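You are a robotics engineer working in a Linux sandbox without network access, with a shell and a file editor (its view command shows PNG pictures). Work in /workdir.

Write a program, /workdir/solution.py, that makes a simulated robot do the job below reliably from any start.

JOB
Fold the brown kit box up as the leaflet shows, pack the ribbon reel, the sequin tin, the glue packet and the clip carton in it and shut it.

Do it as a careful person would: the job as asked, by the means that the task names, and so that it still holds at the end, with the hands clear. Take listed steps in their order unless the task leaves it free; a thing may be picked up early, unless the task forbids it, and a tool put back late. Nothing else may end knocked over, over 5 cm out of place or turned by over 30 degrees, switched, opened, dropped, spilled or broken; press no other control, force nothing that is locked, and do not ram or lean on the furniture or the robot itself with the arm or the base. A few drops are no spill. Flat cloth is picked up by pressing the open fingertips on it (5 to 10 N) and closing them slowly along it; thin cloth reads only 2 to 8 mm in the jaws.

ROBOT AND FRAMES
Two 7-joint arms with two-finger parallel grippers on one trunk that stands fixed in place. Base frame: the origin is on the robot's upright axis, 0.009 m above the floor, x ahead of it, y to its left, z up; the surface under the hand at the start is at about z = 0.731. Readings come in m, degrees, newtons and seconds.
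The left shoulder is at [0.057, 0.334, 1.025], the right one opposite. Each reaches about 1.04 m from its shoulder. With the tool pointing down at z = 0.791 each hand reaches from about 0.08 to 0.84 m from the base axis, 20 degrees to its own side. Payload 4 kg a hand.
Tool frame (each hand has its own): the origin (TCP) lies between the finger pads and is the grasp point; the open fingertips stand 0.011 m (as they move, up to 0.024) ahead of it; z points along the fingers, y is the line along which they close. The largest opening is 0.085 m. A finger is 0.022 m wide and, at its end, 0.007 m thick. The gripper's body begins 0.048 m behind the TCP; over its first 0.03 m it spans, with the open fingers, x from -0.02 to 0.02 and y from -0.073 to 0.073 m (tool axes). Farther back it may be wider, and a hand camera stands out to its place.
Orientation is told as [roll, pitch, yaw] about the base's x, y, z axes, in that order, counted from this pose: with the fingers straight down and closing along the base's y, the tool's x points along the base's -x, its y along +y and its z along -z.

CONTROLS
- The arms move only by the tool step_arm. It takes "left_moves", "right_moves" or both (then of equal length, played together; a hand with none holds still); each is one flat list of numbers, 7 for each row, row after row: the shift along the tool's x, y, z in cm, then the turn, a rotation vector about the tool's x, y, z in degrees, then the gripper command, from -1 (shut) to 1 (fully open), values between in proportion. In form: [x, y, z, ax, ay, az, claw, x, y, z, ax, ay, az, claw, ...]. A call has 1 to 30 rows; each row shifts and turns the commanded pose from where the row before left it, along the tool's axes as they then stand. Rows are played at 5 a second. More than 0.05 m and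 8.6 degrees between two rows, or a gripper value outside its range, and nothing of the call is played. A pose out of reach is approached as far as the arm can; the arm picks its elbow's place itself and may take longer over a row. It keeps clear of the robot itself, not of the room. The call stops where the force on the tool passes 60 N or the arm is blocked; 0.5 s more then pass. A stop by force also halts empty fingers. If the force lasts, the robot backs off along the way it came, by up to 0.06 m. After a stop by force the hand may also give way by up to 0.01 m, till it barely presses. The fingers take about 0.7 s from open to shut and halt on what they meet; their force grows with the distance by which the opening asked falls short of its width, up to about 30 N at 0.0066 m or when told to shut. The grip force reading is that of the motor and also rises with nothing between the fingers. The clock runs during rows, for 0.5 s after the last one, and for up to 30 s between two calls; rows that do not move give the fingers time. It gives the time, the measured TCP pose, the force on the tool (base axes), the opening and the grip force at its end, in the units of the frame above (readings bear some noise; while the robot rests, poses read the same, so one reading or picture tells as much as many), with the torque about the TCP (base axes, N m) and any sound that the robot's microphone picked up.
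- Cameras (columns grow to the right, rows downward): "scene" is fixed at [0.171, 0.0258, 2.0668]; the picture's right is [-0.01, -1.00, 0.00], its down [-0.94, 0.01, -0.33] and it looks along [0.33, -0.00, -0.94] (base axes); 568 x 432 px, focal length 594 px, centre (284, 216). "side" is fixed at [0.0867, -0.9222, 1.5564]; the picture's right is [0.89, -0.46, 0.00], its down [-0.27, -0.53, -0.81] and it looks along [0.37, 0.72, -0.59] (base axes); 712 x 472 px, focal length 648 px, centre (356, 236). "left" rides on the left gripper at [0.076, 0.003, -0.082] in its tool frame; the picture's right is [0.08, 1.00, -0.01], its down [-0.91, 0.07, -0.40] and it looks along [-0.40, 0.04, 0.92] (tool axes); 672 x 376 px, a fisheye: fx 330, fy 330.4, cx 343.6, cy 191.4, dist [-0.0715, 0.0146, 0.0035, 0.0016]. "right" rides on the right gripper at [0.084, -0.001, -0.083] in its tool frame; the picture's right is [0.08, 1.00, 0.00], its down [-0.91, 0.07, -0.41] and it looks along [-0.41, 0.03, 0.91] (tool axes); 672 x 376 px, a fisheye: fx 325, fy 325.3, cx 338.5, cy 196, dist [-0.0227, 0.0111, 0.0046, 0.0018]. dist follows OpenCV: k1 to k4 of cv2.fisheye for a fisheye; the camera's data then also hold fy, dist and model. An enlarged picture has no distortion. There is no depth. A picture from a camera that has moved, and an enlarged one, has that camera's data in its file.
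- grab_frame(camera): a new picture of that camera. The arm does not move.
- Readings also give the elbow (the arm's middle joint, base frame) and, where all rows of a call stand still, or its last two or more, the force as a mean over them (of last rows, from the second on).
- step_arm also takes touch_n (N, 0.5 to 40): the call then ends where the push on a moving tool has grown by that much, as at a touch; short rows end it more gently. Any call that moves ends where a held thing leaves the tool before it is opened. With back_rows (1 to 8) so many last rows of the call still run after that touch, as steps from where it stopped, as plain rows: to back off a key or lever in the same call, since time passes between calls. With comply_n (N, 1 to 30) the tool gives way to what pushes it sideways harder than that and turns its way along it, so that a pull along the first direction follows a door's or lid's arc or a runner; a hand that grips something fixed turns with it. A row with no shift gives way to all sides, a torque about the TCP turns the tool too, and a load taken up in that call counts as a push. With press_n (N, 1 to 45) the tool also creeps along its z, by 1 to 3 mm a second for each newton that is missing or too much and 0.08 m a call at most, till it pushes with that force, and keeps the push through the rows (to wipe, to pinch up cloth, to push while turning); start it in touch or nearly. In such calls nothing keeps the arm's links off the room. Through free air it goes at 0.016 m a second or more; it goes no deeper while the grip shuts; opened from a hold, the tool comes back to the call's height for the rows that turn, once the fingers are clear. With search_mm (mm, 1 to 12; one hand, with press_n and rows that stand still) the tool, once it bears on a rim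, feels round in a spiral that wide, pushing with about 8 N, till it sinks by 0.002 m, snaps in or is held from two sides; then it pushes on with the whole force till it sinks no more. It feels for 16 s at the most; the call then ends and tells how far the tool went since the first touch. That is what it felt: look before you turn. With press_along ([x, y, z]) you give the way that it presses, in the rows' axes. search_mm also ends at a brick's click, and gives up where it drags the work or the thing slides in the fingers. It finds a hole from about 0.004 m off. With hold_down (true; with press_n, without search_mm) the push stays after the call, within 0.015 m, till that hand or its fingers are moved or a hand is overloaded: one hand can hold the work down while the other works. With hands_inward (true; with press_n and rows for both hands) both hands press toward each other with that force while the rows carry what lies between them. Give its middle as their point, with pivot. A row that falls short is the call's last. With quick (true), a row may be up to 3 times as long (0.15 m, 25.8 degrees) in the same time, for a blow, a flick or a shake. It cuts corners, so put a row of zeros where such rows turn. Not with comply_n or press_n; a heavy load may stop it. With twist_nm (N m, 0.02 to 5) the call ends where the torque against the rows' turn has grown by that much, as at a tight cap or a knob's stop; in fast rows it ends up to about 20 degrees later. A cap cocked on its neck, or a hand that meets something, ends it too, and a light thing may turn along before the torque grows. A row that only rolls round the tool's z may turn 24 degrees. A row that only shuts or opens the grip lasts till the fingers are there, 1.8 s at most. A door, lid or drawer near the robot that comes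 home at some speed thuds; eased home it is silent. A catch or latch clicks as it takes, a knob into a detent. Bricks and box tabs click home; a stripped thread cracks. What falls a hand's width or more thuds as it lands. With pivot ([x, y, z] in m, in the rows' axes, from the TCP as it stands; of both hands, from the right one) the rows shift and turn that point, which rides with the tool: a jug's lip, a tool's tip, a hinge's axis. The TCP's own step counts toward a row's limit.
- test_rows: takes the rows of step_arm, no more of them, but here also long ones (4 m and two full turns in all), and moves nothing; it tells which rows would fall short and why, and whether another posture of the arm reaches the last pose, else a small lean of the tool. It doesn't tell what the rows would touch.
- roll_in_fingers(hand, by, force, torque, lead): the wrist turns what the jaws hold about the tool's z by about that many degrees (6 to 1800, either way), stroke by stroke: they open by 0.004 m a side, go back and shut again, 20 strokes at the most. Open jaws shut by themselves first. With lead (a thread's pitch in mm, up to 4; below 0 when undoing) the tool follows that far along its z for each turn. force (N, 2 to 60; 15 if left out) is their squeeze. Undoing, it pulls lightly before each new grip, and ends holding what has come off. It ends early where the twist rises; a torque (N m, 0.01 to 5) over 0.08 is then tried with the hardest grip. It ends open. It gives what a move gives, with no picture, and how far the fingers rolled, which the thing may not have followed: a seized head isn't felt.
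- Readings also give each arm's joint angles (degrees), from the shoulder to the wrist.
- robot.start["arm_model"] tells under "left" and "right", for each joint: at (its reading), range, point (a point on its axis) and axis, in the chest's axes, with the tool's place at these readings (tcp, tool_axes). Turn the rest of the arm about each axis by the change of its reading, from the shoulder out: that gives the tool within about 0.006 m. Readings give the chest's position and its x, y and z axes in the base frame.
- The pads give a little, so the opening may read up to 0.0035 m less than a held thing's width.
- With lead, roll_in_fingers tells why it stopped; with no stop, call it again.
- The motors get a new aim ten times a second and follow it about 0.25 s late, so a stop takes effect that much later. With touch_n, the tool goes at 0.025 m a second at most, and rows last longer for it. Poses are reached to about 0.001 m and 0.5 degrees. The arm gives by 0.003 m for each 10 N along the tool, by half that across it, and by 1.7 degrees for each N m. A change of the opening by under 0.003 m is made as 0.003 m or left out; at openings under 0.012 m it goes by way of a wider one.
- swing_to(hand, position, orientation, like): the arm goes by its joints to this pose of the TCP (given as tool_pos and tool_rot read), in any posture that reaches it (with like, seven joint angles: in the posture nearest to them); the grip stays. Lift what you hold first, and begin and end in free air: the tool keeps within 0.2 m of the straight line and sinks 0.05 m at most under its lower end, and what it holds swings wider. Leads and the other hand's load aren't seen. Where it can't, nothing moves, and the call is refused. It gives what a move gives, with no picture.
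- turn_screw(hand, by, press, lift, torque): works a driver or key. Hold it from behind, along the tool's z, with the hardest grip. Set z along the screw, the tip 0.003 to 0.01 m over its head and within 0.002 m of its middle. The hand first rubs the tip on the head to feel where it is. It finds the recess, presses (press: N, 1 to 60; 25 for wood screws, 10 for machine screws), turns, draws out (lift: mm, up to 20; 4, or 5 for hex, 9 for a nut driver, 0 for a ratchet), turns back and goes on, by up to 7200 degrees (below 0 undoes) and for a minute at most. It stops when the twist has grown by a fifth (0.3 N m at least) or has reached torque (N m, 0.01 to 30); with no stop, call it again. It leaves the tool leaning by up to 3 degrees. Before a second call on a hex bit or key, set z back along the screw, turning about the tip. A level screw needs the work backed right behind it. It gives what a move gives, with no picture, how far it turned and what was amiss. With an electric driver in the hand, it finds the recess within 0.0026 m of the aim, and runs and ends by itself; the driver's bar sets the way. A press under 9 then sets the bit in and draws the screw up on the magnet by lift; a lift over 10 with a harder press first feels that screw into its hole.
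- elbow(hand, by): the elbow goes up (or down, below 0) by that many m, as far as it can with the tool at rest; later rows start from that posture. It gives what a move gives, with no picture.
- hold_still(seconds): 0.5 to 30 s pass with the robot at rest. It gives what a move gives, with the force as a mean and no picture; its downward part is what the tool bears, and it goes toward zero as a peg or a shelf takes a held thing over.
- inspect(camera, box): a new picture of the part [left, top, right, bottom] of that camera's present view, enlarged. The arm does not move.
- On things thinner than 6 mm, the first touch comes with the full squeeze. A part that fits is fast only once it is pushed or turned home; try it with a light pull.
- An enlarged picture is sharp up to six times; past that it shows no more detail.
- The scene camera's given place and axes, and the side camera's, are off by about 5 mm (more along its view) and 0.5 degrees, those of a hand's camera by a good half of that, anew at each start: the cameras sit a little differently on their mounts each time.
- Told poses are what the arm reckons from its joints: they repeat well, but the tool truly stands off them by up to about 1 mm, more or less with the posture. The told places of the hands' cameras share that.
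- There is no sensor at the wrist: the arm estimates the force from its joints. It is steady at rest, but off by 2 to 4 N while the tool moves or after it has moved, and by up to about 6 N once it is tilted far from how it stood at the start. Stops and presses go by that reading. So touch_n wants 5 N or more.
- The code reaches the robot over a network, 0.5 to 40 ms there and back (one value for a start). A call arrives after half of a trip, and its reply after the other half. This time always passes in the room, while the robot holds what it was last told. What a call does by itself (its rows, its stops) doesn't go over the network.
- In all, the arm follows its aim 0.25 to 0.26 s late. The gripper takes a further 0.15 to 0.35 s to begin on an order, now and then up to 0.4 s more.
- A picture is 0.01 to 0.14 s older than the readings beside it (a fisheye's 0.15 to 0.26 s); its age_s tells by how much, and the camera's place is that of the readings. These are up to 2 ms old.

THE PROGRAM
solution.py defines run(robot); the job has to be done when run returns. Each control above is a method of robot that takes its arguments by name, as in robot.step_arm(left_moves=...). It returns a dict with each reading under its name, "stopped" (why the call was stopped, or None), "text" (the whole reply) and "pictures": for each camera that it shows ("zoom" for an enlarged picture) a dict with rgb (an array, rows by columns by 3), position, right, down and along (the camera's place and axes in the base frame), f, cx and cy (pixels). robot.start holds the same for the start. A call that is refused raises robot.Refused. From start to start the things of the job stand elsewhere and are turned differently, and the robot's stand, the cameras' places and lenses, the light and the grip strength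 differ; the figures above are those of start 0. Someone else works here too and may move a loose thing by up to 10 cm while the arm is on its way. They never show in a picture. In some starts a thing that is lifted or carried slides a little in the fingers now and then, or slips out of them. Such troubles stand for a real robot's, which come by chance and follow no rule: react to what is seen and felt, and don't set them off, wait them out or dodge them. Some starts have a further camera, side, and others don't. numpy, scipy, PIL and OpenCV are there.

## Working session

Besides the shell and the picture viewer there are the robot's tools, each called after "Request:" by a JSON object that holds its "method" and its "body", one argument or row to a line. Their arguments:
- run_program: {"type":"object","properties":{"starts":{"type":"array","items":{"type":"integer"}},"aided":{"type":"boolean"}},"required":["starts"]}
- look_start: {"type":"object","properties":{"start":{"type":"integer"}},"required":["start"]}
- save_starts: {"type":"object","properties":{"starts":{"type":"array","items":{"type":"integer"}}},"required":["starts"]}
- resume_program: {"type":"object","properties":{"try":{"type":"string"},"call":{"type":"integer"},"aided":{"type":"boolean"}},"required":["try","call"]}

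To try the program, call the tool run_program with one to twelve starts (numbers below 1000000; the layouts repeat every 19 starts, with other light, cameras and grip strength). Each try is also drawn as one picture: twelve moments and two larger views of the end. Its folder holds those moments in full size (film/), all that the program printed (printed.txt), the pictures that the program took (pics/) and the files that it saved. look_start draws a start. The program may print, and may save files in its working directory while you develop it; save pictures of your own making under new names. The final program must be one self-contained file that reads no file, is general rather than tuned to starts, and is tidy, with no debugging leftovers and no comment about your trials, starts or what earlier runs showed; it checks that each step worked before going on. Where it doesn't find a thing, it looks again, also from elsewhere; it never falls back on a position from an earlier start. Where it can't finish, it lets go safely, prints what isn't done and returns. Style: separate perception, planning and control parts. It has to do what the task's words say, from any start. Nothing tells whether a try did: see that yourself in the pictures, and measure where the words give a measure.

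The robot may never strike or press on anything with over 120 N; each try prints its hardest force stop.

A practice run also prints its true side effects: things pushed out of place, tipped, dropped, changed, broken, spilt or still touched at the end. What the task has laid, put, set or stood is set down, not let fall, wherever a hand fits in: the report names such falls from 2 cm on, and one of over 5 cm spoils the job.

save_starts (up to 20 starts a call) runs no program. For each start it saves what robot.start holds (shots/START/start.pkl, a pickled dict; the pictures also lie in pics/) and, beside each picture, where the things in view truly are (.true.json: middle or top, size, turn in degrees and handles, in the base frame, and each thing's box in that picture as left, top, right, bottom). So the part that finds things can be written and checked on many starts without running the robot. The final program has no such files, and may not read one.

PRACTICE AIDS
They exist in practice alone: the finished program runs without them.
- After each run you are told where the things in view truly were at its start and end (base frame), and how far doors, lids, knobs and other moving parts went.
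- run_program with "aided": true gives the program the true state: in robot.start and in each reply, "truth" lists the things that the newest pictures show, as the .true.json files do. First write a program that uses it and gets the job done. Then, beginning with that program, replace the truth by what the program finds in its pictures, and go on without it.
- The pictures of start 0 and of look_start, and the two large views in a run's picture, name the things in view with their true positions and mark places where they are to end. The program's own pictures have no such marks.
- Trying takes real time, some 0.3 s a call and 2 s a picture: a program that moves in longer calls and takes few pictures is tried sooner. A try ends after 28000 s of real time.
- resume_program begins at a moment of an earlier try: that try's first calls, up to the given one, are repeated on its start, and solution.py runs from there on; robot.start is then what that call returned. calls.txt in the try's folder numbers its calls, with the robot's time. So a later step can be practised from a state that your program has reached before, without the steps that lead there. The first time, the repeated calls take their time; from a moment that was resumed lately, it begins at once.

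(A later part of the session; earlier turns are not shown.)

```bash
cd /workdir && wc -l src/*.py && cat src/e_arms.py
```

```text
  102 src/a_base.py
   97 src/b_box.py
  305 src/c_sight.py
  375 src/d_plan.py
  139 src/e_arms.py
  569 src/f_job.py
 1587 total
# ======================================================================== control

# ------------------------------------------------------------------------ the arms

JOINT_STIFFNESS = np.array([860, 680, 1820, 3760, 410, 450, 450])


def jacobian(model, joint_angles):
    """How the TCP shifts (m) and the tool turns for a radian of each joint."""
    points, axes = np.array([*model['point'], model['tcp']]), np.array(model['axis'])
    for joint, change in enumerate(np.subtract(joint_angles, model['at'])):
        swing = turn(axes[joint], change).T
        points[joint + 1:] = points[joint] + (points[joint + 1:] - points[joint]) @ swing
        axes[joint + 1:] = axes[joint + 1:] @ swing
    return np.hstack([np.cross(axes, points[-1] - points[:-1]), axes]).T


def compliance(model, joint_angles):
    """How far the tool of an arm in this posture gives way to a force, in mm/N."""
    levers = jacobian(model, joint_angles)[:3]
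    return 1000 * (levers / JOINT_STIFFNESS) @ levers.T + 0.17 * np.eye(3)


def encode(hand, way):
    """A waypoint as numbers that can be blended: TCP, lean, turn within the wrist's range, and opening."""
    lean = Rotation.align_vectors([way.axes[:, 2]], [-UP])[0]
    x, y, _ = lean.inv().apply(-way.axes[:, 0])
    middle = 155 * SIDE[hand]
    yaw = middle + wrap(np.degrees(np.arctan2(y, x)) - middle)
    tcp = way.tip - way.axes[:, 2] * tip_length(way.width)
    return np.array([*tcp, *lean.as_rotvec(degrees=True)[:2], yaw, way.width])


def attitude(pose):
    return Rotation.from_rotvec([*pose[3:5], 0], degrees=True) * Rotation.from_matrix(tool(pose[5]))


class Arms:
    """Moves both hands through absolute waypoints."""

    def __init__(self, robot):
        self.robot = robot
        self.reading = robot.start
        self.model = robot.start['arm_model']
        self.aim = {hand: encode(hand, self.now(hand)) for hand in HANDS}
        self.sag = {hand: np.zeros(3) for hand in HANDS}
        self.heard = ''

    def now(self, hand):
        return hand_state(self.reading, hand)

    def aimed_width(self, hand):
        return self.aim[hand][6]

    def grip_force(self, hand):
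        return self.reading[hand + '_grip_force']

    def wait(self, seconds):
        self.reading = self.robot.hold_still(seconds=seconds)
        self.heard += str(self.reading.get('heard', ''))

    def trim(self, hand):
        """Make up for how far a hand that hangs free stands off its aim."""
        self.sag[hand] = np.clip(0.75 * (encode(hand, self.now(hand)) - self.aim[hand])[:3], -3, 3)

    def unwind(self):
        """Roll both hands by half a turn toward the middle of their last joint's range."""
        rolls = {hand: -12 * SIDE[hand] * float(np.sign(self.reading[hand + '_joint angles'][6])) for hand in HANDS}
        self.reading = self.robot.step_arm(**{hand + '_moves': [0, 0, 0, 0, 0, rolls[hand], 1] * 15 for hand in HANDS})
        self.aim = {hand: encode(hand, self.now(hand)) for hand in HANDS}

    def spread(self, hand):
        """Swing an elbow that has drifted inward out to its own side, by the third joint, if there is room."""
        joints = np.array(self.reading[hand + '_joint angles'])
        if joints[2] < -15:
            return
        for third in sweep(joints[2], -45, 2):
            idle = np.linalg.svd(jacobian(self.model[hand], joints))[2][-1]
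            joints += idle * (third - joints[2]) / idle[2]
        with suppress(self.robot.Refused):
            self.reading = self.robot.swing_to(hand=hand, position=self.reading[hand + '_tool_pos'],
                                               orientation=self.reading[hand + '_tool_rot'], like=joints.tolist())
            self.aim[hand][:6] = encode(hand, self.now(hand))[:6]

    def move(self, paths, step=45, carrier=None, **options):
        """Play a path for one hand or both; tell whether a touch that was asked for ended it."""
        poses = {}
        for hand, ways in paths.items():
            give = compliance(self.model[hand], self.reading[hand + '_joint angles'])
            poses[hand] = [encode(hand, way._replace(tip=way.tip + give @ way.push - self.sag[hand])) for way in ways]
        for _ in range(12):
            poses = {hand: self._in_rows(hand, goals, step) for hand, goals in poses.items() if goals}
            if not poses:
                return False
            count = min(30, max(map(len, poses.values())))
            played = self._play({hand: (rows + rows[-1:] * count)[:count] for hand, rows in poses.items()}, options)
            stopped = self.reading['stopped'] or ''
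            lost = 'left the tool' in stopped
            if carrier and (lost or self.grip_force(carrier) < 2):
                raise Slip
            if stopped and not lost:
                if 'touch_n' in options:
                    return True
                raise Trouble(stopped)
            poses = {hand: rows[played:] for hand, rows in poses.items()}
        raise Trouble('a path could not be followed')

    def _in_rows(self, hand, goals, step):
        poses = [self.aim[hand]]
        for goal in goals:
            change = goal - poses[-1]
            count = int(max(np.linalg.norm(change[:3]) / step, (np.hypot(*change[3:5]) + abs(change[5])) / 8.5)) + 1
            poses += [np.append(pose[:6], goal[6]) for pose in np.linspace(poses[-1], goal, count + 1)[1:]]
        return poses[1:]

    def _play(self, poses, options):
        """One call of the robot; keeps the aims in step with its commanded poses and gives the count of rows played."""
        moves = {}
        for hand, rows in poses.items():
            moves[hand + '_moves'] = np.concatenate([
                [*attitude(last).inv().apply(pose[:3] - last[:3]) / 10,
                 *(attitude(last).inv() * attitude(pose)).as_rotvec(degrees=True), 2 * pose[6] / OPEN - 1]
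                for last, pose in zip([self.aim[hand]] + rows, rows)]).tolist()
        self.reading = self.robot.step_arm(**moves, **options)
        self.heard += str(self.reading.get('heard', ''))
        short = dict(re.findall(r'(left|right) hand out of reach[^\n]*?row (\d+)', self.reading['text']))
        ends = [*short.values(), *re.findall(r'in row (\d+)', self.reading['stopped'] or ''), *map(len, poses.values())]
        played = max(min(map(int, ends)), 1)
        self.aim.update({hand: rows[played - 1].copy() for hand, rows in poses.items()})
        shortfall = 0
        for hand in HANDS if self.reading['stopped'] else short:
            reached = encode(hand, self.now(hand))
            shortfall = max(shortfall, np.linalg.norm((reached - self.aim[hand])[:6]))
            self.aim[hand][:6] = reached[:6]
        if short and shortfall > 25:
            raise Trouble('a pose was out of reach')
        return played
```

```bash
cd /workdir && cat src/f_job.py | head -420
```

```text
# ------------------------------------------------------------------------ the job

class Job:
    """The steps of the job; each checks its result and raises Trouble where it can't get there."""

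    def __init__(self, robot):
        self.robot, self.arms, self.sight, self.inventory = robot, Arms(robot), Sight(), Inventory()
        self.borders = (None, None)
        self.things = self.inventory.things
        self.free_place = None
        self.packed = set()
        self.carrier = None
        self.holds = {}
        self.springy = set()
        self.guesses = []
        self.set_share = 0.63

    # .................................................................... moving

    def here(self, hand):
        return self.sight.frame.local_way(self.arms.now(hand)._replace(width=self.arms.aimed_width(hand)))

    def go(self, paths, **options):
        """Play paths that are given in the box's frame; a hand that holds the box braces against the other's push."""
        paths = {hand: [self.sight.frame.world_way(way) for way in ways] for hand, ways in paths.items()}
        for hand, hold in self.holds.items():
            paths[hand] = [hold._replace(push=hold.push - way.push * [0.85, 0.85, 0]) for way in paths[other(hand)]]
        return self.arms.move(paths, **options)

    def travel(self, goals, z=ABOVE):
        """Bring hands over their goals, at this height or more."""
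        paths = {}
        for hand, goal in goals.items():
            here = self.here(hand)
            paths[hand] = [level(here, z)] * int(here.tip[2] < z - 5) + [level(goal, max(z, goal.tip[2]))]
        self.go(paths)

    def hold(self, holds):
        self.go({hand: landing(hold)[:1] for hand, hold in holds.items()}, step=18)
        self.go({hand: landing(hold)[1:] for hand, hold in holds.items()})
        self.holds = {hand: self.sight.frame.world_way(hold) for hand, hold in holds.items()}

    def let_go(self):
        holds, self.holds = self.holds, {}
        self.arms.move({hand: landing(hold)[-2::-1] + [level(hold, self.sight.frame.origin[2] + ABOVE)]
                        for hand, hold in holds.items()})

    def take(self, stance):
        """Look at the box from a stance, then hold it down."""
        self.let_go()
        for _ in range(3):
            self.travel({other(stance.holder): stance.lookout})
            self.travel({stance.holder: stance.hold}, 110)
            self.arms.spread('left')
            if self.look([other(stance.holder)]) < 8:
                return self.hold({stance.holder: stance.hold})
        raise Trouble('the box keeps moving')

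    # .................................................................... looking

    def picture(self, camera):
        return self.sight.view(camera, self.robot.grab_frame(camera=camera), self.arms.reading)

    def overview(self, x=400):
        """A picture of the whole table, with the arms out of the way."""
        self.let_go()
        frame = self.sight.frame
        self.travel({hand: frame.local_way(at((x, 520 * SIDE[hand], frame.origin[2] + 270), tool(180)))
                     for hand in HANDS}, RAISED)
        return self.picture('scene')

    def expect(self, name, *angles):
        """Note how a crease that is about to be worked may stand at the next look, if not as before."""
        self.springy.add(name)
        self.guesses = [{name: angle} for angle in angles]

    def look(self, hands):
        self.arms.wait(0.5)
        return self.measure([self.picture(hand) for hand in hands])

    def measure(self, views, creases=()):
        """Measure the box's place, these creases and the springy ones anew; tell how far the box has moved."""
        before, creases, guesses = self.sight.frame, sorted(self.springy.union(creases)), self.guesses + [{}]
        if not self.sight.choose(views, creases, guesses):
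            self.sight.search(views[0], 120, 24)
            if not self.sight.choose(views, creases, guesses):
                self.sight.frame = before
                raise Trouble('the box is not seen as it should be')
        self.guesses, corners = [], [(0, 150, 0), (0, -250, 0)]
        return np.linalg.norm(self.sight.frame.world(corners) - before.world(corners), axis=1).max()

    def find_things(self, view, names):
        """Note where these things lie in a picture of the whole table."""
        for name in names:
            self.inventory.find(view, name, (500, 0, self.sight.frame.origin[2] + THING_HEIGHT), 600, cell=2.0)

    def take_stock(self, names):
        """See from above whether the box, its lid and these things still are where they were."""
        scene, frame, angles = self.overview(), self.sight.frame, dict(self.sight.angles)
        moved = self.measure([scene], ['back wall'] if angles['back wall'] > 20 else [])
        if moved < 8 and abs(self.sight.angles['back wall'] - angles['back wall']) < 2.5:
            self.sight.frame, self.sight.angles = frame, angles
        self.find_things(scene, names)

    def survey(self):
        """Find the blank and the things, feel the table's height and set the cameras right by the blank's outline."""
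        self.arms.unwind()
        for x in (400, 300, 500):
            scene = self.overview(x)
            if not self.sight.find_blank(scene):
                continue
            views = []
            for goals in surveying(self.sight.frame):
                self.arms.move({hand: [goal] for hand, goal in goals.items()})
                self.arms.wait(0.5)
                views += [self.picture(hand) for hand in HANDS]
            for view in views[:2]:
                self.sight.learn_card(view)
            self.feel_table()
            if self.sight.fit([scene] + views, mounts=True, reaches=(25, 12, 5, 2)) > 0.7:
                self.borders = self.sight.borders(scene)
                return self.find_things(scene, KINDS)
        raise Trouble('the blank was not found')

    def feel_table(self):
        probe = at((0, 30, 26), tool(270))
        self.travel({'left': probe})
        self.go({'left': [probe]}, step=25)
        if not self.go({'left': [level(probe, -25)]}, step=4, touch_n=7):
            raise Trouble('the table was not felt')
        self.go({'left': [self.here('left')._replace(push=np.array([0, 0, -8]))]})
        frame = self.sight.frame
        self.sight.frame = Frame(*frame.origin[:2], self.arms.now('left').tip[2] - CARD, frame.yaw)
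        self.travel({'left': probe})

    # .................................................................... folding

    def slide_box(self, room):
        """Slide the box to where it has this room."""
        self.let_go()
        goal = work_place(room, self.sight.frame, self.borders, self.things.values())
        for slides in range(7):
            self.travel(dragging(self.sight.frame, goal, self.borders[0]), 120)
            self.look(HANDS)
            frame = self.sight.frame
            if slides > 2:
                goal = work_place(room, frame, self.borders, self.things.values())
            if max(np.linalg.norm(goal.origin - frame.origin), 3 * abs(goal.yaw - frame.yaw)) < 5 + 2 * slides:
                return
            holds = dragging(frame, goal, self.borders[0])
            self.travel(holds, 120)
            self.hold(holds)
            self.arms.move({hand: drag_path(hold, frame, goal) for hand, hold in holds.items()})
            self.sight.frame, self.holds = goal, {hand: goal.world_way(hold) for hand, hold in holds.items()}
            self.let_go()
        raise Trouble('the box would not slide into reach')

    def lift(self, hand, flap, **how):
        self.travel({hand: flap.approach()[0]})
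        self.go({hand: flap.approach()[1:]}, step=25)
        self.arms.trim(hand)
        for path in flap.lift(**how):
            self.go({hand: path})

    def check(self, stance, name):
        """Look how a crease stands."""
        self.travel({other(stance.holder): stance.lookout})
        self.look([other(stance.holder)])
        return self.sight.angles[name]

    def fold(self, stance, flap, wanted, least, limit, dwell):
        """Fold a panel over, a little farther each time, until it springs back to no less than the wanted angle."""
        hand, rest, top = other(stance.holder), self.sight.angles[flap.name], limit
        for force in (14, 18, 11):
            if rest > (least if top == limit else wanted - 3):
                return
            top = min(wanted / self.set_share, limit)
            there, back = flap.overfold(top)
            self.expect(flap.name, top * self.set_share, top * self.set_share / 2)
            if rest < 25:
                self.lift(hand, flap, first=force, force=force)
            else:
                self.travel({hand: there[0]})
            self.go({hand: there})
            self.arms.wait(dwell)
            self.go({hand: back})
            rest = self.check(stance, flap.name)
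            if rest > top / 2:
                self.set_share = rest / top
        if rest < least - 5:
            raise Trouble(f'the {flap.name} would not stay up')

    def fold_ear(self, stance, name):
        hand, (there, back) = other(stance.holder), ear_paths(name)
        if self.sight.angles[name] < 60:
            self.travel({hand: there[0]})
            self.go({hand: there[:1]}, step=25)
            self.arms.trim(hand)
            if self.go({hand: there[1:]}, touch_n=18):
                raise Trouble(f'the {name} caught on something')
            self.guesses = [{name: 85}]
            self.arms.wait(2)
            self.go({hand: back})
            if self.check(stance, name) < 60:
                raise Trouble(f'the {name} would not fold in')

    def fold_sides(self):
        self.slide_box(TRAY_ROOM)
        self.take(SIDE_STANCE)
        for side in SIDES:
            self.fold(SIDE_STANCE, side, 98, 80, 147, 10)

    def fold_ears(self):
        if not self.holds:
            self.slide_box(TRAY_ROOM)
        for stance, ear in ((SIDE_STANCE, 'front ear'), (EAR_STANCE, 'back ear')):
            if stance.holder not in self.holds:
                self.take(stance)
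            for end in ('far', 'near'):
                self.fold_ear(stance, f'{end} {ear}')

    def raise_front(self):
        """Stand the front wall up; the left fingers end holding the inner wall down on the ears."""
        if self.sight.angles['inner wall'] < 12:
            self.expect('inner wall', 22)
            self.lift('left', INNER_WALL, top=58, first=8, force=15)
            if self.check(FRONT_STANCE, 'inner wall') < 12:
                raise Trouble('the inner wall would not lift')
        wall, slope = self.sight.angles['front wall'], sum(self.sight.angles[name] for name in FRONT) - 180
        approach, rise, roll = front_wall_paths() if slope < -85 else sprung_wall_paths(wall, slope)
        self.travel({'left': approach[0]})
        self.go({'left': approach})
        self.arms.trim('left')
        self.springy.add('front wall')
        self.guesses = [LOCKED_FRONT] + SPRUNG_FRONTS
        self.go({'left': rise})
        self.go({'left': roll})

    def press_past_ears(self):
        """Bear on the inner wall until the ears under it have sunk and drawn the sides upright."""
        for force in sweep(8, 22, 1):
            self.arms.wait(2)
            if self.here('left').tip[2] < on_inner_wall('left', 22).tip[2]:
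                return self.go({'left': [on_inner_wall('left', 31)]})
            self.go({'left': [on_inner_wall('left', 33, force)]})
        raise Trouble('the ears would not give way to the inner wall')

    def roll_home(self):
        """The right fingers take the inner wall over and roll it down while the left ones bear on its top."""
        self.let_go()
        self.go({'right': [on_inner_wall('right', 30, 0, 30)]})
        self.go({'right': [on_inner_wall('right', 30, 0, 6), on_inner_wall('right', 33)]}, step=6)
        self.go({'left': [on_inner_wall('left', 30, 0, 6)]}, step=4)
        self.go({'left': [at((40, 100, ABOVE), on_wall(0).axes)]})
        self.hold({'left': on_wall(26)})
        if self.here('left').tip[2] < 46:
            raise Trouble('the front wall is not standing')
        self.go({'right': [on_inner_wall('right', slope, slope / 5) for slope in sweep(36, 90, 2)]})
        self.holds = {'left': self.sight.frame.world_way(on_wall(42, 84))}
        self.go({'right': [on_inner_wall('right', 90, force) for force in (18, 18, 18, 21, 24, 24, 24, 24, 12, 0)]})
        self.go({'right': [on_inner_wall('right', 50, 0, 40), EAR_STANCE.lookout]})
        self.holds = {}

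    def fold_front(self):
        """Raise the front wall, roll the inner wall over the ears and press its tabs into their slots."""
        self.take(FRONT_STANCE)
        presses = [on_wall(force, 80.7, -4) for force in (44, 50, 56)]
        if self.sight.angles['front wall'] < 80:
            self.raise_front()
            self.press_past_ears()
            self.roll_home()
        else:
            self.let_go()
            self.travel({'right': EAR_STANCE.lookout, 'left': presses[0]})
        for press in presses:
            self.go({'left': [press]}, step=6)
            self.arms.wait(6)
            if self.arms.heard.count('click') > 1:
                break
        home = 'click' in self.arms.heard or 46 < self.here('left').tip[2] < 51.5
        self.go({'left': landing(press)[::-1] + [at((0, 40, 130), tool(270))]})
        self.look(HANDS)
        if not home or self.sight.angles['front wall'] < 80:
            raise Trouble('the tabs did not click home')
        self.springy.clear()
        self.sight.angles.update(LOCKED_FRONT)

    def fold_wings(self):
        self.take_stock(KINDS)
        self.slide_box(LID_ROOM)
        self.take(WING_STANCE)
        self.set_share = 0.59
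        for wing in WINGS:
            self.fold(WING_STANCE, wing, 98, 93, 175, 7)
        self.fold(WING_STANCE, LID_FLAP, 65, 55, 160, 7)
        self.springy.clear()

    def lift_lid(self):
        """Lift the lid by its flap, so that it stays high enough for the fingers to get behind it."""
        flap = self.sight.angles['flap']
        self.go({'right': [holding_flap(0, flap, 30, 70), holding_flap(0, flap, 30, 55)]})
        self.arms.trim('right')
        self.expect('back wall', 20, 28)
        self.go({'right': [holding_flap(0, flap, 30)] + [holding_flap(0, flap)] * 2}, step=20)
        self.go({'right': [holding_flap(wall, flap) for wall in sweep(0, 55, 5)]})
        self.arms.wait(3)
        self.go({'right': [holding_flap(wall, flap) for wall in sweep(55, 15, 6)]
                 + [holding_flap(15, flap, 36)] * 2 + [holding_flap(15, flap, 36, 75)]})
        if self.check(BACK_STANCE, 'back wall') < 14:
            raise Trouble('the lid would not lift')

    def fold_back(self):
        self.take(BACK_STANCE)
        if self.sight.angles['back wall'] < 14:
            self.lift_lid()
        axes = behind_lid(0, 0).axes
        self.go({'right': [at((0, -370, 170), axes), at((0, -350, behind_lid(10, 0).tip[2] + 10), axes)]})
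        self.arms.trim('right')
        self.expect('back wall', 40, 32)
        self.go({'right': [behind_lid(wall, max(wall - 45, 0) / 4) for wall in sweep(12, 90, 5)]})
        self.arms.wait(6)
        self.go({'right': [behind_lid(wall, 0) for wall in sweep(90, 25, 7)]
                 + [at((0, -350, z), axes) for z in (90, RAISED)]})
        if self.check(BACK_STANCE, 'back wall') < 27:
            raise Trouble('the back wall would not stay up')
        self.springy.clear()

    # .................................................................... packing

    def close_up(self, hand):
        self.arms.wait(0.5)
        return self.picture(hand)

    def seek(self, name):
        """Look for a lost thing from above, then with the hands' cameras beside the box and in it."""
        self.things.pop(name, None)
        self.take_stock([name])
        for hand, v in (('left', 260), ('right', -420), ('left', 0)):
            if name not in self.things:
                self.travel({hand: at((40, v, RAISED), tool(180))}, RAISED)
                self.inventory.find(self.close_up(hand), name, self.sight.frame.world([0, v, THING_HEIGHT]), 260)

    def grasp(self, hand, name, shape=None):
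        points = obstacles(self.sight.frame, self.sight.angles, self.inventory.others(name), self.borders[1])
        return grasp(self.things[name], shape or KINDS[name].shape, hand, self.sight.frame, points)

    def grip(self, hand, plan):
        """Lower the open fingers and shut them by degrees till they hold something; gives the grip, or None."""
        if not self.go({hand: [plan.around]}, step=5, touch_n=7):
            for width in np.maximum(plan.span + 1.5 - 3.2 * np.arange(6), 13):
                self.go({hand: [plan.around._replace(width=width)] * 4})
                if self.arms.grip_force(hand) > 5:
                    return plan.around._replace(width=width)
        return None

    def pick(self, hand, name):
        """Take a thing that lies flat on the table, once it is seen twice at one place; gives the grip, or None."""
        self.travel({other(hand): ASIDE[other(hand)]}, RAISED)
        self.travel({hand: viewing(self.grasp(hand, name).around)}, RAISED)
        thing = None
        for _ in range(3):
            self.go({hand: [viewing(self.grasp(hand, name).around)]})
            before, thing = thing, self.inventory.find(self.close_up(hand), name, self.things[name].middle, 160)
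            plan = self.grasp(hand, name)
            if not thing or plan.room < -2 and name in self.inventory.fallen:
                return None
            self.go({hand: [level(plan.around, ABOVE)]})
            if self.go({hand: [level(plan.around, 40)]}, step=5, touch_n=7):
                return None
            self.arms.trim(hand)
            again = self.inventory.find(self.close_up(hand), name, thing.middle, 160)
            steady = any(seen and np.linalg.norm(seen.middle - thing.middle) < 9 for seen in (before, again))
            grip = steady and self.grip(hand, plan)
            if grip:
                return grip
            self.go({hand: [level(plan.around, ABOVE)]}, step=20)
        return None

    def set_down(self, hand, way, floor):
        """Lower what a hand holds till it stands, let go of it and draw back."""
        self.go({hand: [level(way, floor + 3.5)]}, step=4, touch_n=7)
        self.carrier = None
        loose = level(way, self.here(hand).tip[2])._replace(width=min(self.arms.now(hand).width + 8, OPEN))
        self.go({hand: [loose] * 4})
        self.go({hand: [backed_off(loose, max(100, loose.tip[2] + 30))]}, step=20)

    def confirm(self, hand, name):
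        """A thing counts as packed once it is seen at its spot."""
        self.go({hand: [viewing(self.here(hand))]})
        place = self.sight.frame.world([*SPOTS[name], CARD + THING_HEIGHT])
        thing = self.inventory.find(self.close_up(hand), name, place, 160)
        if thing and np.linalg.norm(thing.middle - place) < 13:
            self.packed.add(name)
        else:
            self.inventory.fallen.add(name)

    def put(self, hand, name, grip):
        """Carry a thing to its spot in the box."""
        path = carry_path(name, grip, leaflet_points(self.sight.frame, self.borders[1]))
        self.carrier = hand
        self.go({hand: path}, step=25, carrier=hand)
        self.look(HANDS)
        self.go({hand: [path[-1], level(path[-1], 34)]}, step=20, carrier=hand)
        self.arms.trim(hand)
        self.set_down(hand, path[-1], CARD)
        self.confirm(hand, name)

    def shove(self, name):
        """Hold the box down and slide a thing that lies flat in it to its spot, with the fingertips on its top."""
        over = level(at(self.sight.frame.local(self.things[name].middle), tool(-180)), 55)
        self.travel(ASIDE, RAISED)
        self.take(LID_STANCE)
        self.go({'right': [level(over, RAISED), over]}, step=25)
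        if self.go({'right': [level(over, 12)]}, step=4, touch_n=6):
            self.go({'right': shove_path(name, self.here('right'))}, step=4)
        self.go({'right': [level(self.here('right'), 90)]}, step=20)
        self.let_go()
        self.look(HANDS)
        self.confirm('right', name)
```

```bash
cd /workdir && sed -n 420,570p src/f_job.py; grep -n "STANCE" src/d_plan.py; cat mk.py
```

```text
    def lay_flat(self, name):
        """Take a thing that lies askew and lay it flat at a free place."""
        plan = self.grasp('left', name, 'askew')
        self.go({'left': [level(plan.around, z) for z in (180, 95)]})
        grip = self.grip('left', plan)
        if grip:
            self.carrier, tipped = 'left', tipping(grip, self.things[name], self.free_place, self.sight.frame)
            self.go({'left': [level(grip, 110), level(tipped, 110), tipped]}, step=25, carrier='left')
            self.set_down('left', tipped, 0)

    def retrieve(self, name):
        """Find a thing that has fallen in or against the box, from three sides, and set it right."""
        frame, lines = self.sight.frame, []
        place = frame.world([0, 0, 35])
        self.travel(ASIDE, RAISED)
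        for aside in ((40, 0, 0), (-50, 90, 0), (-66, 0, 0), (-66, 0, 0)):
            self.go({'left': [level(at(frame.local(place) + aside, tool(180)), 180)]})
            view = self.close_up('left')
            thing = self.inventory.find(view, name, place, 90 if lines else 150, shape='askew')
            if not thing:
                return
            lines.append((view.placement()[0], thing.middle))
            place = crossing(lines)
        if np.all(np.abs(frame.local(place)) < [75, 75, 30]) and self.inventory.find(view, name, place, 90):
            self.shove(name)
        else:
            self.lay_flat(name)

    def pack_thing(self, name):
        """One go at a thing."""
        u, v, _ = self.sight.frame.local(self.things[name].middle) if name in self.things else (0, 0, 0)
        hand = 'left' if v > -90 else 'right'
        try:
            grip = max(abs(u), abs(v)) > 90 and self.pick(hand, name)
            if grip:
                if self.free_place is None:
                    self.free_place = self.things[name].middle
                self.put(hand, name, grip)
            elif name in self.inventory.fallen:
                self.retrieve(name)
        except Slip:
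            print(f'The {name} slipped out of the fingers.')
            self.inventory.fallen.add(name)
            self.carrier = None

    def pack(self):
        self.take_stock(KINDS.keys() - self.packed)
        for name in KINDS:
            for goes in range(6):
                if name in self.packed:
                    break
                if goes or name not in self.things:
                    self.seek(name)
                self.pack_thing(name)
        self.check_contents()

    def check_contents(self):
        self.travel({'right': ASIDE['right']}, RAISED)
        self.travel({'left': OVER_BOX})
        view, frame = self.close_up('left'), self.sight.frame
        found = {name: self.inventory.find(view, name, frame.world([0, 0, CARD + THING_HEIGHT]), 160) for name in KINDS}
        self.packed = {name for name, thing in found.items() if thing and np.abs(frame.local(thing.middle)).max() < 70}
        if len(self.packed) < len(KINDS):
            raise Trouble(f'not seen in the box: {", ".join(KINDS.keys() - self.packed)}')

    # .................................................................... shutting

    def swing_lid(self):
        """Push the lid over till its wings are in the box, then take it and the back wall between the open fingers."""
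        first, bent = self.sight.angles['back wall'], max(self.sight.angles['lid'], 0)
        start = behind_lid(first - 12, bent)
        self.go({'right': [at((0, -360, RAISED), start.axes), at((0, -350, start.tip[2]), start.axes)]})
        self.arms.trim('right')
        self.springy, self.guesses = {'back wall', 'lid'}, LIDS
        self.go({'right': [start] + [behind_lid(wall, max(bent, (wall - 30) / 6)) for wall in sweep(first, 90, 7)]})
        if self.go({'right': [behind_lid(90, lid) for lid in sweep(np.clip(bent, 16, 58), 64, 6)]}, touch_n=10):
            raise Trouble('a wing caught on a side')
        self.go({'right': [behind_lid(90, 64, nearer, lean) for nearer, lean in ((13, 34), (25, 26), (38, 26))]
                 + [astride_lid(64, width, 4, 0) for width in (0, 15, 30, 45, 60, 70, 78, 78)]
                 + [astride_lid(64, gap=4, tilt=7), astride_lid(64, gap=4), astride_lid(66)]})

    def tuck_flap(self):
        """Bend the flap back with the left fingers and lower it in behind the front wall."""
        hold, flap, self.holds = LID_STANCE.hold, self.sight.angles['flap'], {}
        self.go({'left': [level(hold, 49), at((0, 94, 56), hold.axes), at((0, 125, 60), hold.axes)]})
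        self.go({'right': [astride_lid(AJAR)]})
        self.go({'left': [before_flap(flap, 0, 12), before_flap(flap), before_flap(80, 1), before_flap(90, 2),
                          before_flap(99, 2.7)]}, step=6)
        self.go({'right': [astride_lid(lid, force=4) for lid in np.linspace(AJAR, 83, 7)],
                 'left': [before_flap(99, 2.7, gap, lean) for gap, lean in np.linspace((0, 10), (3, 18), 7)]})
        self.go({'left': [at((0, 115, 62), tool(270, 0, 18)), at((0, 180, 130), tool(270))]})
        if self.go({'right': [astride_lid(88, force=3)]}, step=4, touch_n=14):
            raise Trouble('the flap caught on the front wall')

    def is_shut(self):
        return self.sight.angles['back wall'] + self.sight.angles['lid'] > 174

    def shut(self):
        self.travel(ASIDE, RAISED)
        self.take(LID_STANCE)
        if self.is_shut():
            return self.withdraw()
        self.swing_lid()
        self.tuck_flap()
        self.go({'right': [astride_lid(90, force=3), astride_lid(92, force=10)]}, step=4)
        self.arms.wait(8)
        free = astride_lid(90, OPEN, force=0)
        self.go({'right': [astride_lid(91, OPEN, force=2)] * 3 + [free, level(free, ABOVE), LID_STANCE.lookout]})
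        self.arms.wait(8)
        self.look(HANDS)
        if not self.is_shut():
            raise Trouble('the lid came up again')

    def withdraw(self):
        """Set down what is carried, let go of the box and lift both hands clear."""
        if self.carrier:
            self.set_down(self.carrier, self.here(self.carrier), 0)
        self.holds = {}
        for hand in HANDS:
            here = self.here(hand)
            if self.arms.now(hand).width > here.width + 1.5:
                here = here._replace(width=min(here.width + 30, OPEN))
            self.go({hand: [backed_off(here, 0)] * 4 + [backed_off(here, RAISED)]}, step=20)


STEPS = {'find the blank': Job.survey, 'fold the sides': Job.fold_sides, 'fold the ears': Job.fold_ears,
         'fold the front wall': Job.fold_front, 'fold the wings and the flap': Job.fold_wings,
         'fold the back wall': Job.fold_back, 'pack the things': Job.pack, 'shut the lid': Job.shut}


def attempt(job, action, purpose):
    try:
        action(job)
        return True
    except (Trouble, ValueError, job.robot.Refused) as trouble:
        print(f'Could not {purpose}: {trouble}.')
        return False


def run(robot):
    job, undone, setbacks = Job(robot), list(STEPS), 0
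    while undone and setbacks < 3:
        if attempt(job, STEPS[undone[0]], undone[0]):
            undone, setbacks = undone[1:], 0
        else:
            setbacks += 1
            if not any(attempt(job, Job.withdraw, 'lift the hands clear') for _ in range(6)):
                break
    print(f'Not done: {", ".join(undone)}.' if undone else 'The box is folded, packed and shut.')
12:SIDE_STANCE = Stance('right', at((0, -32, CARD + 3), tool(-270, 0, -20), 0, (0, 0, -36)), at((0, 110, 130), tool(270)))
13:EAR_STANCE = Stance('left', at((0, 10, CARD + 3), tool(270, 0, 20), 0, (0, 0, -26)), at((0, -170, 130), tool(-270)))
14:FRONT_STANCE = Stance('right', SIDE_STANCE.hold, at((-40, 220, 130), tool(180)))
15:WING_STANCE = Stance('left', at((0, -200, CARD), tool(270, 0, 22), 0, (0, 0, -27)), at((0, -285, 130), tool(-270)))
16:BACK_STANCE = Stance('left', at((0, 10, CARD), tool(270, 0, 20), 0, (0, 0, -20)), at((-40, -280, 220), tool(-180)))
17:LID_STANCE = Stance('left', at((0, 92, 48), tool(270, 0, 25), 0, (0, 0, -15)), at((-40, -280, 220), tool(-180)))
291:     'right': [at((u, -120, ABOVE), tool(-270)) for u in (-125, 125)] + [SIDE_STANCE.hold, on_inner_wall('right', 35)]},
295:    {'left': [WING_STANCE.hold, LID_STANCE.hold, at((30, 20, 100), tool(180))],
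"""mk.py [final] [last=N] [peek=a,b] [resume=RUNDIR_GLOB:step]"""
import sys,glob,pickle,base64
A=dict(a.split('=') if '=' in a else (a,'') for a in sys.argv[1:])
parts=[open(f).read() for f in sorted(glob.glob('/workdir/src/?_*.py'))]; s=''.join(parts)
if 'final' not in A:
    s+=open('/workdir/dev/h.py').read()+f"JOB0={''.join(parts[:-1]).count(chr(10))}; LAST={A.get('last',99)}; DEV.peek={A.get('peek','').split(',')}\n"; R=''
    if 'resume' in A:
        d,k=A['resume'].split(':'); fs=sorted(glob.glob(f'/workdir/runs/{d}*/state{k}.pkl')); S=[pickle.load(open(f,'rb')) for f in fs]
        for f,x in zip(fs,S): print(f.split('/')[-2],'step',x['step'],'call',x['n'])
        R=base64.b64encode(pickle.dumps(S)).decode()
    s+=f'RESUME={R!r}\n'
    if 'extra' in A: s+=open(A['extra']).read()
open('/workdir/solution.py','w').write(s); compile(s,'s','exec')
```

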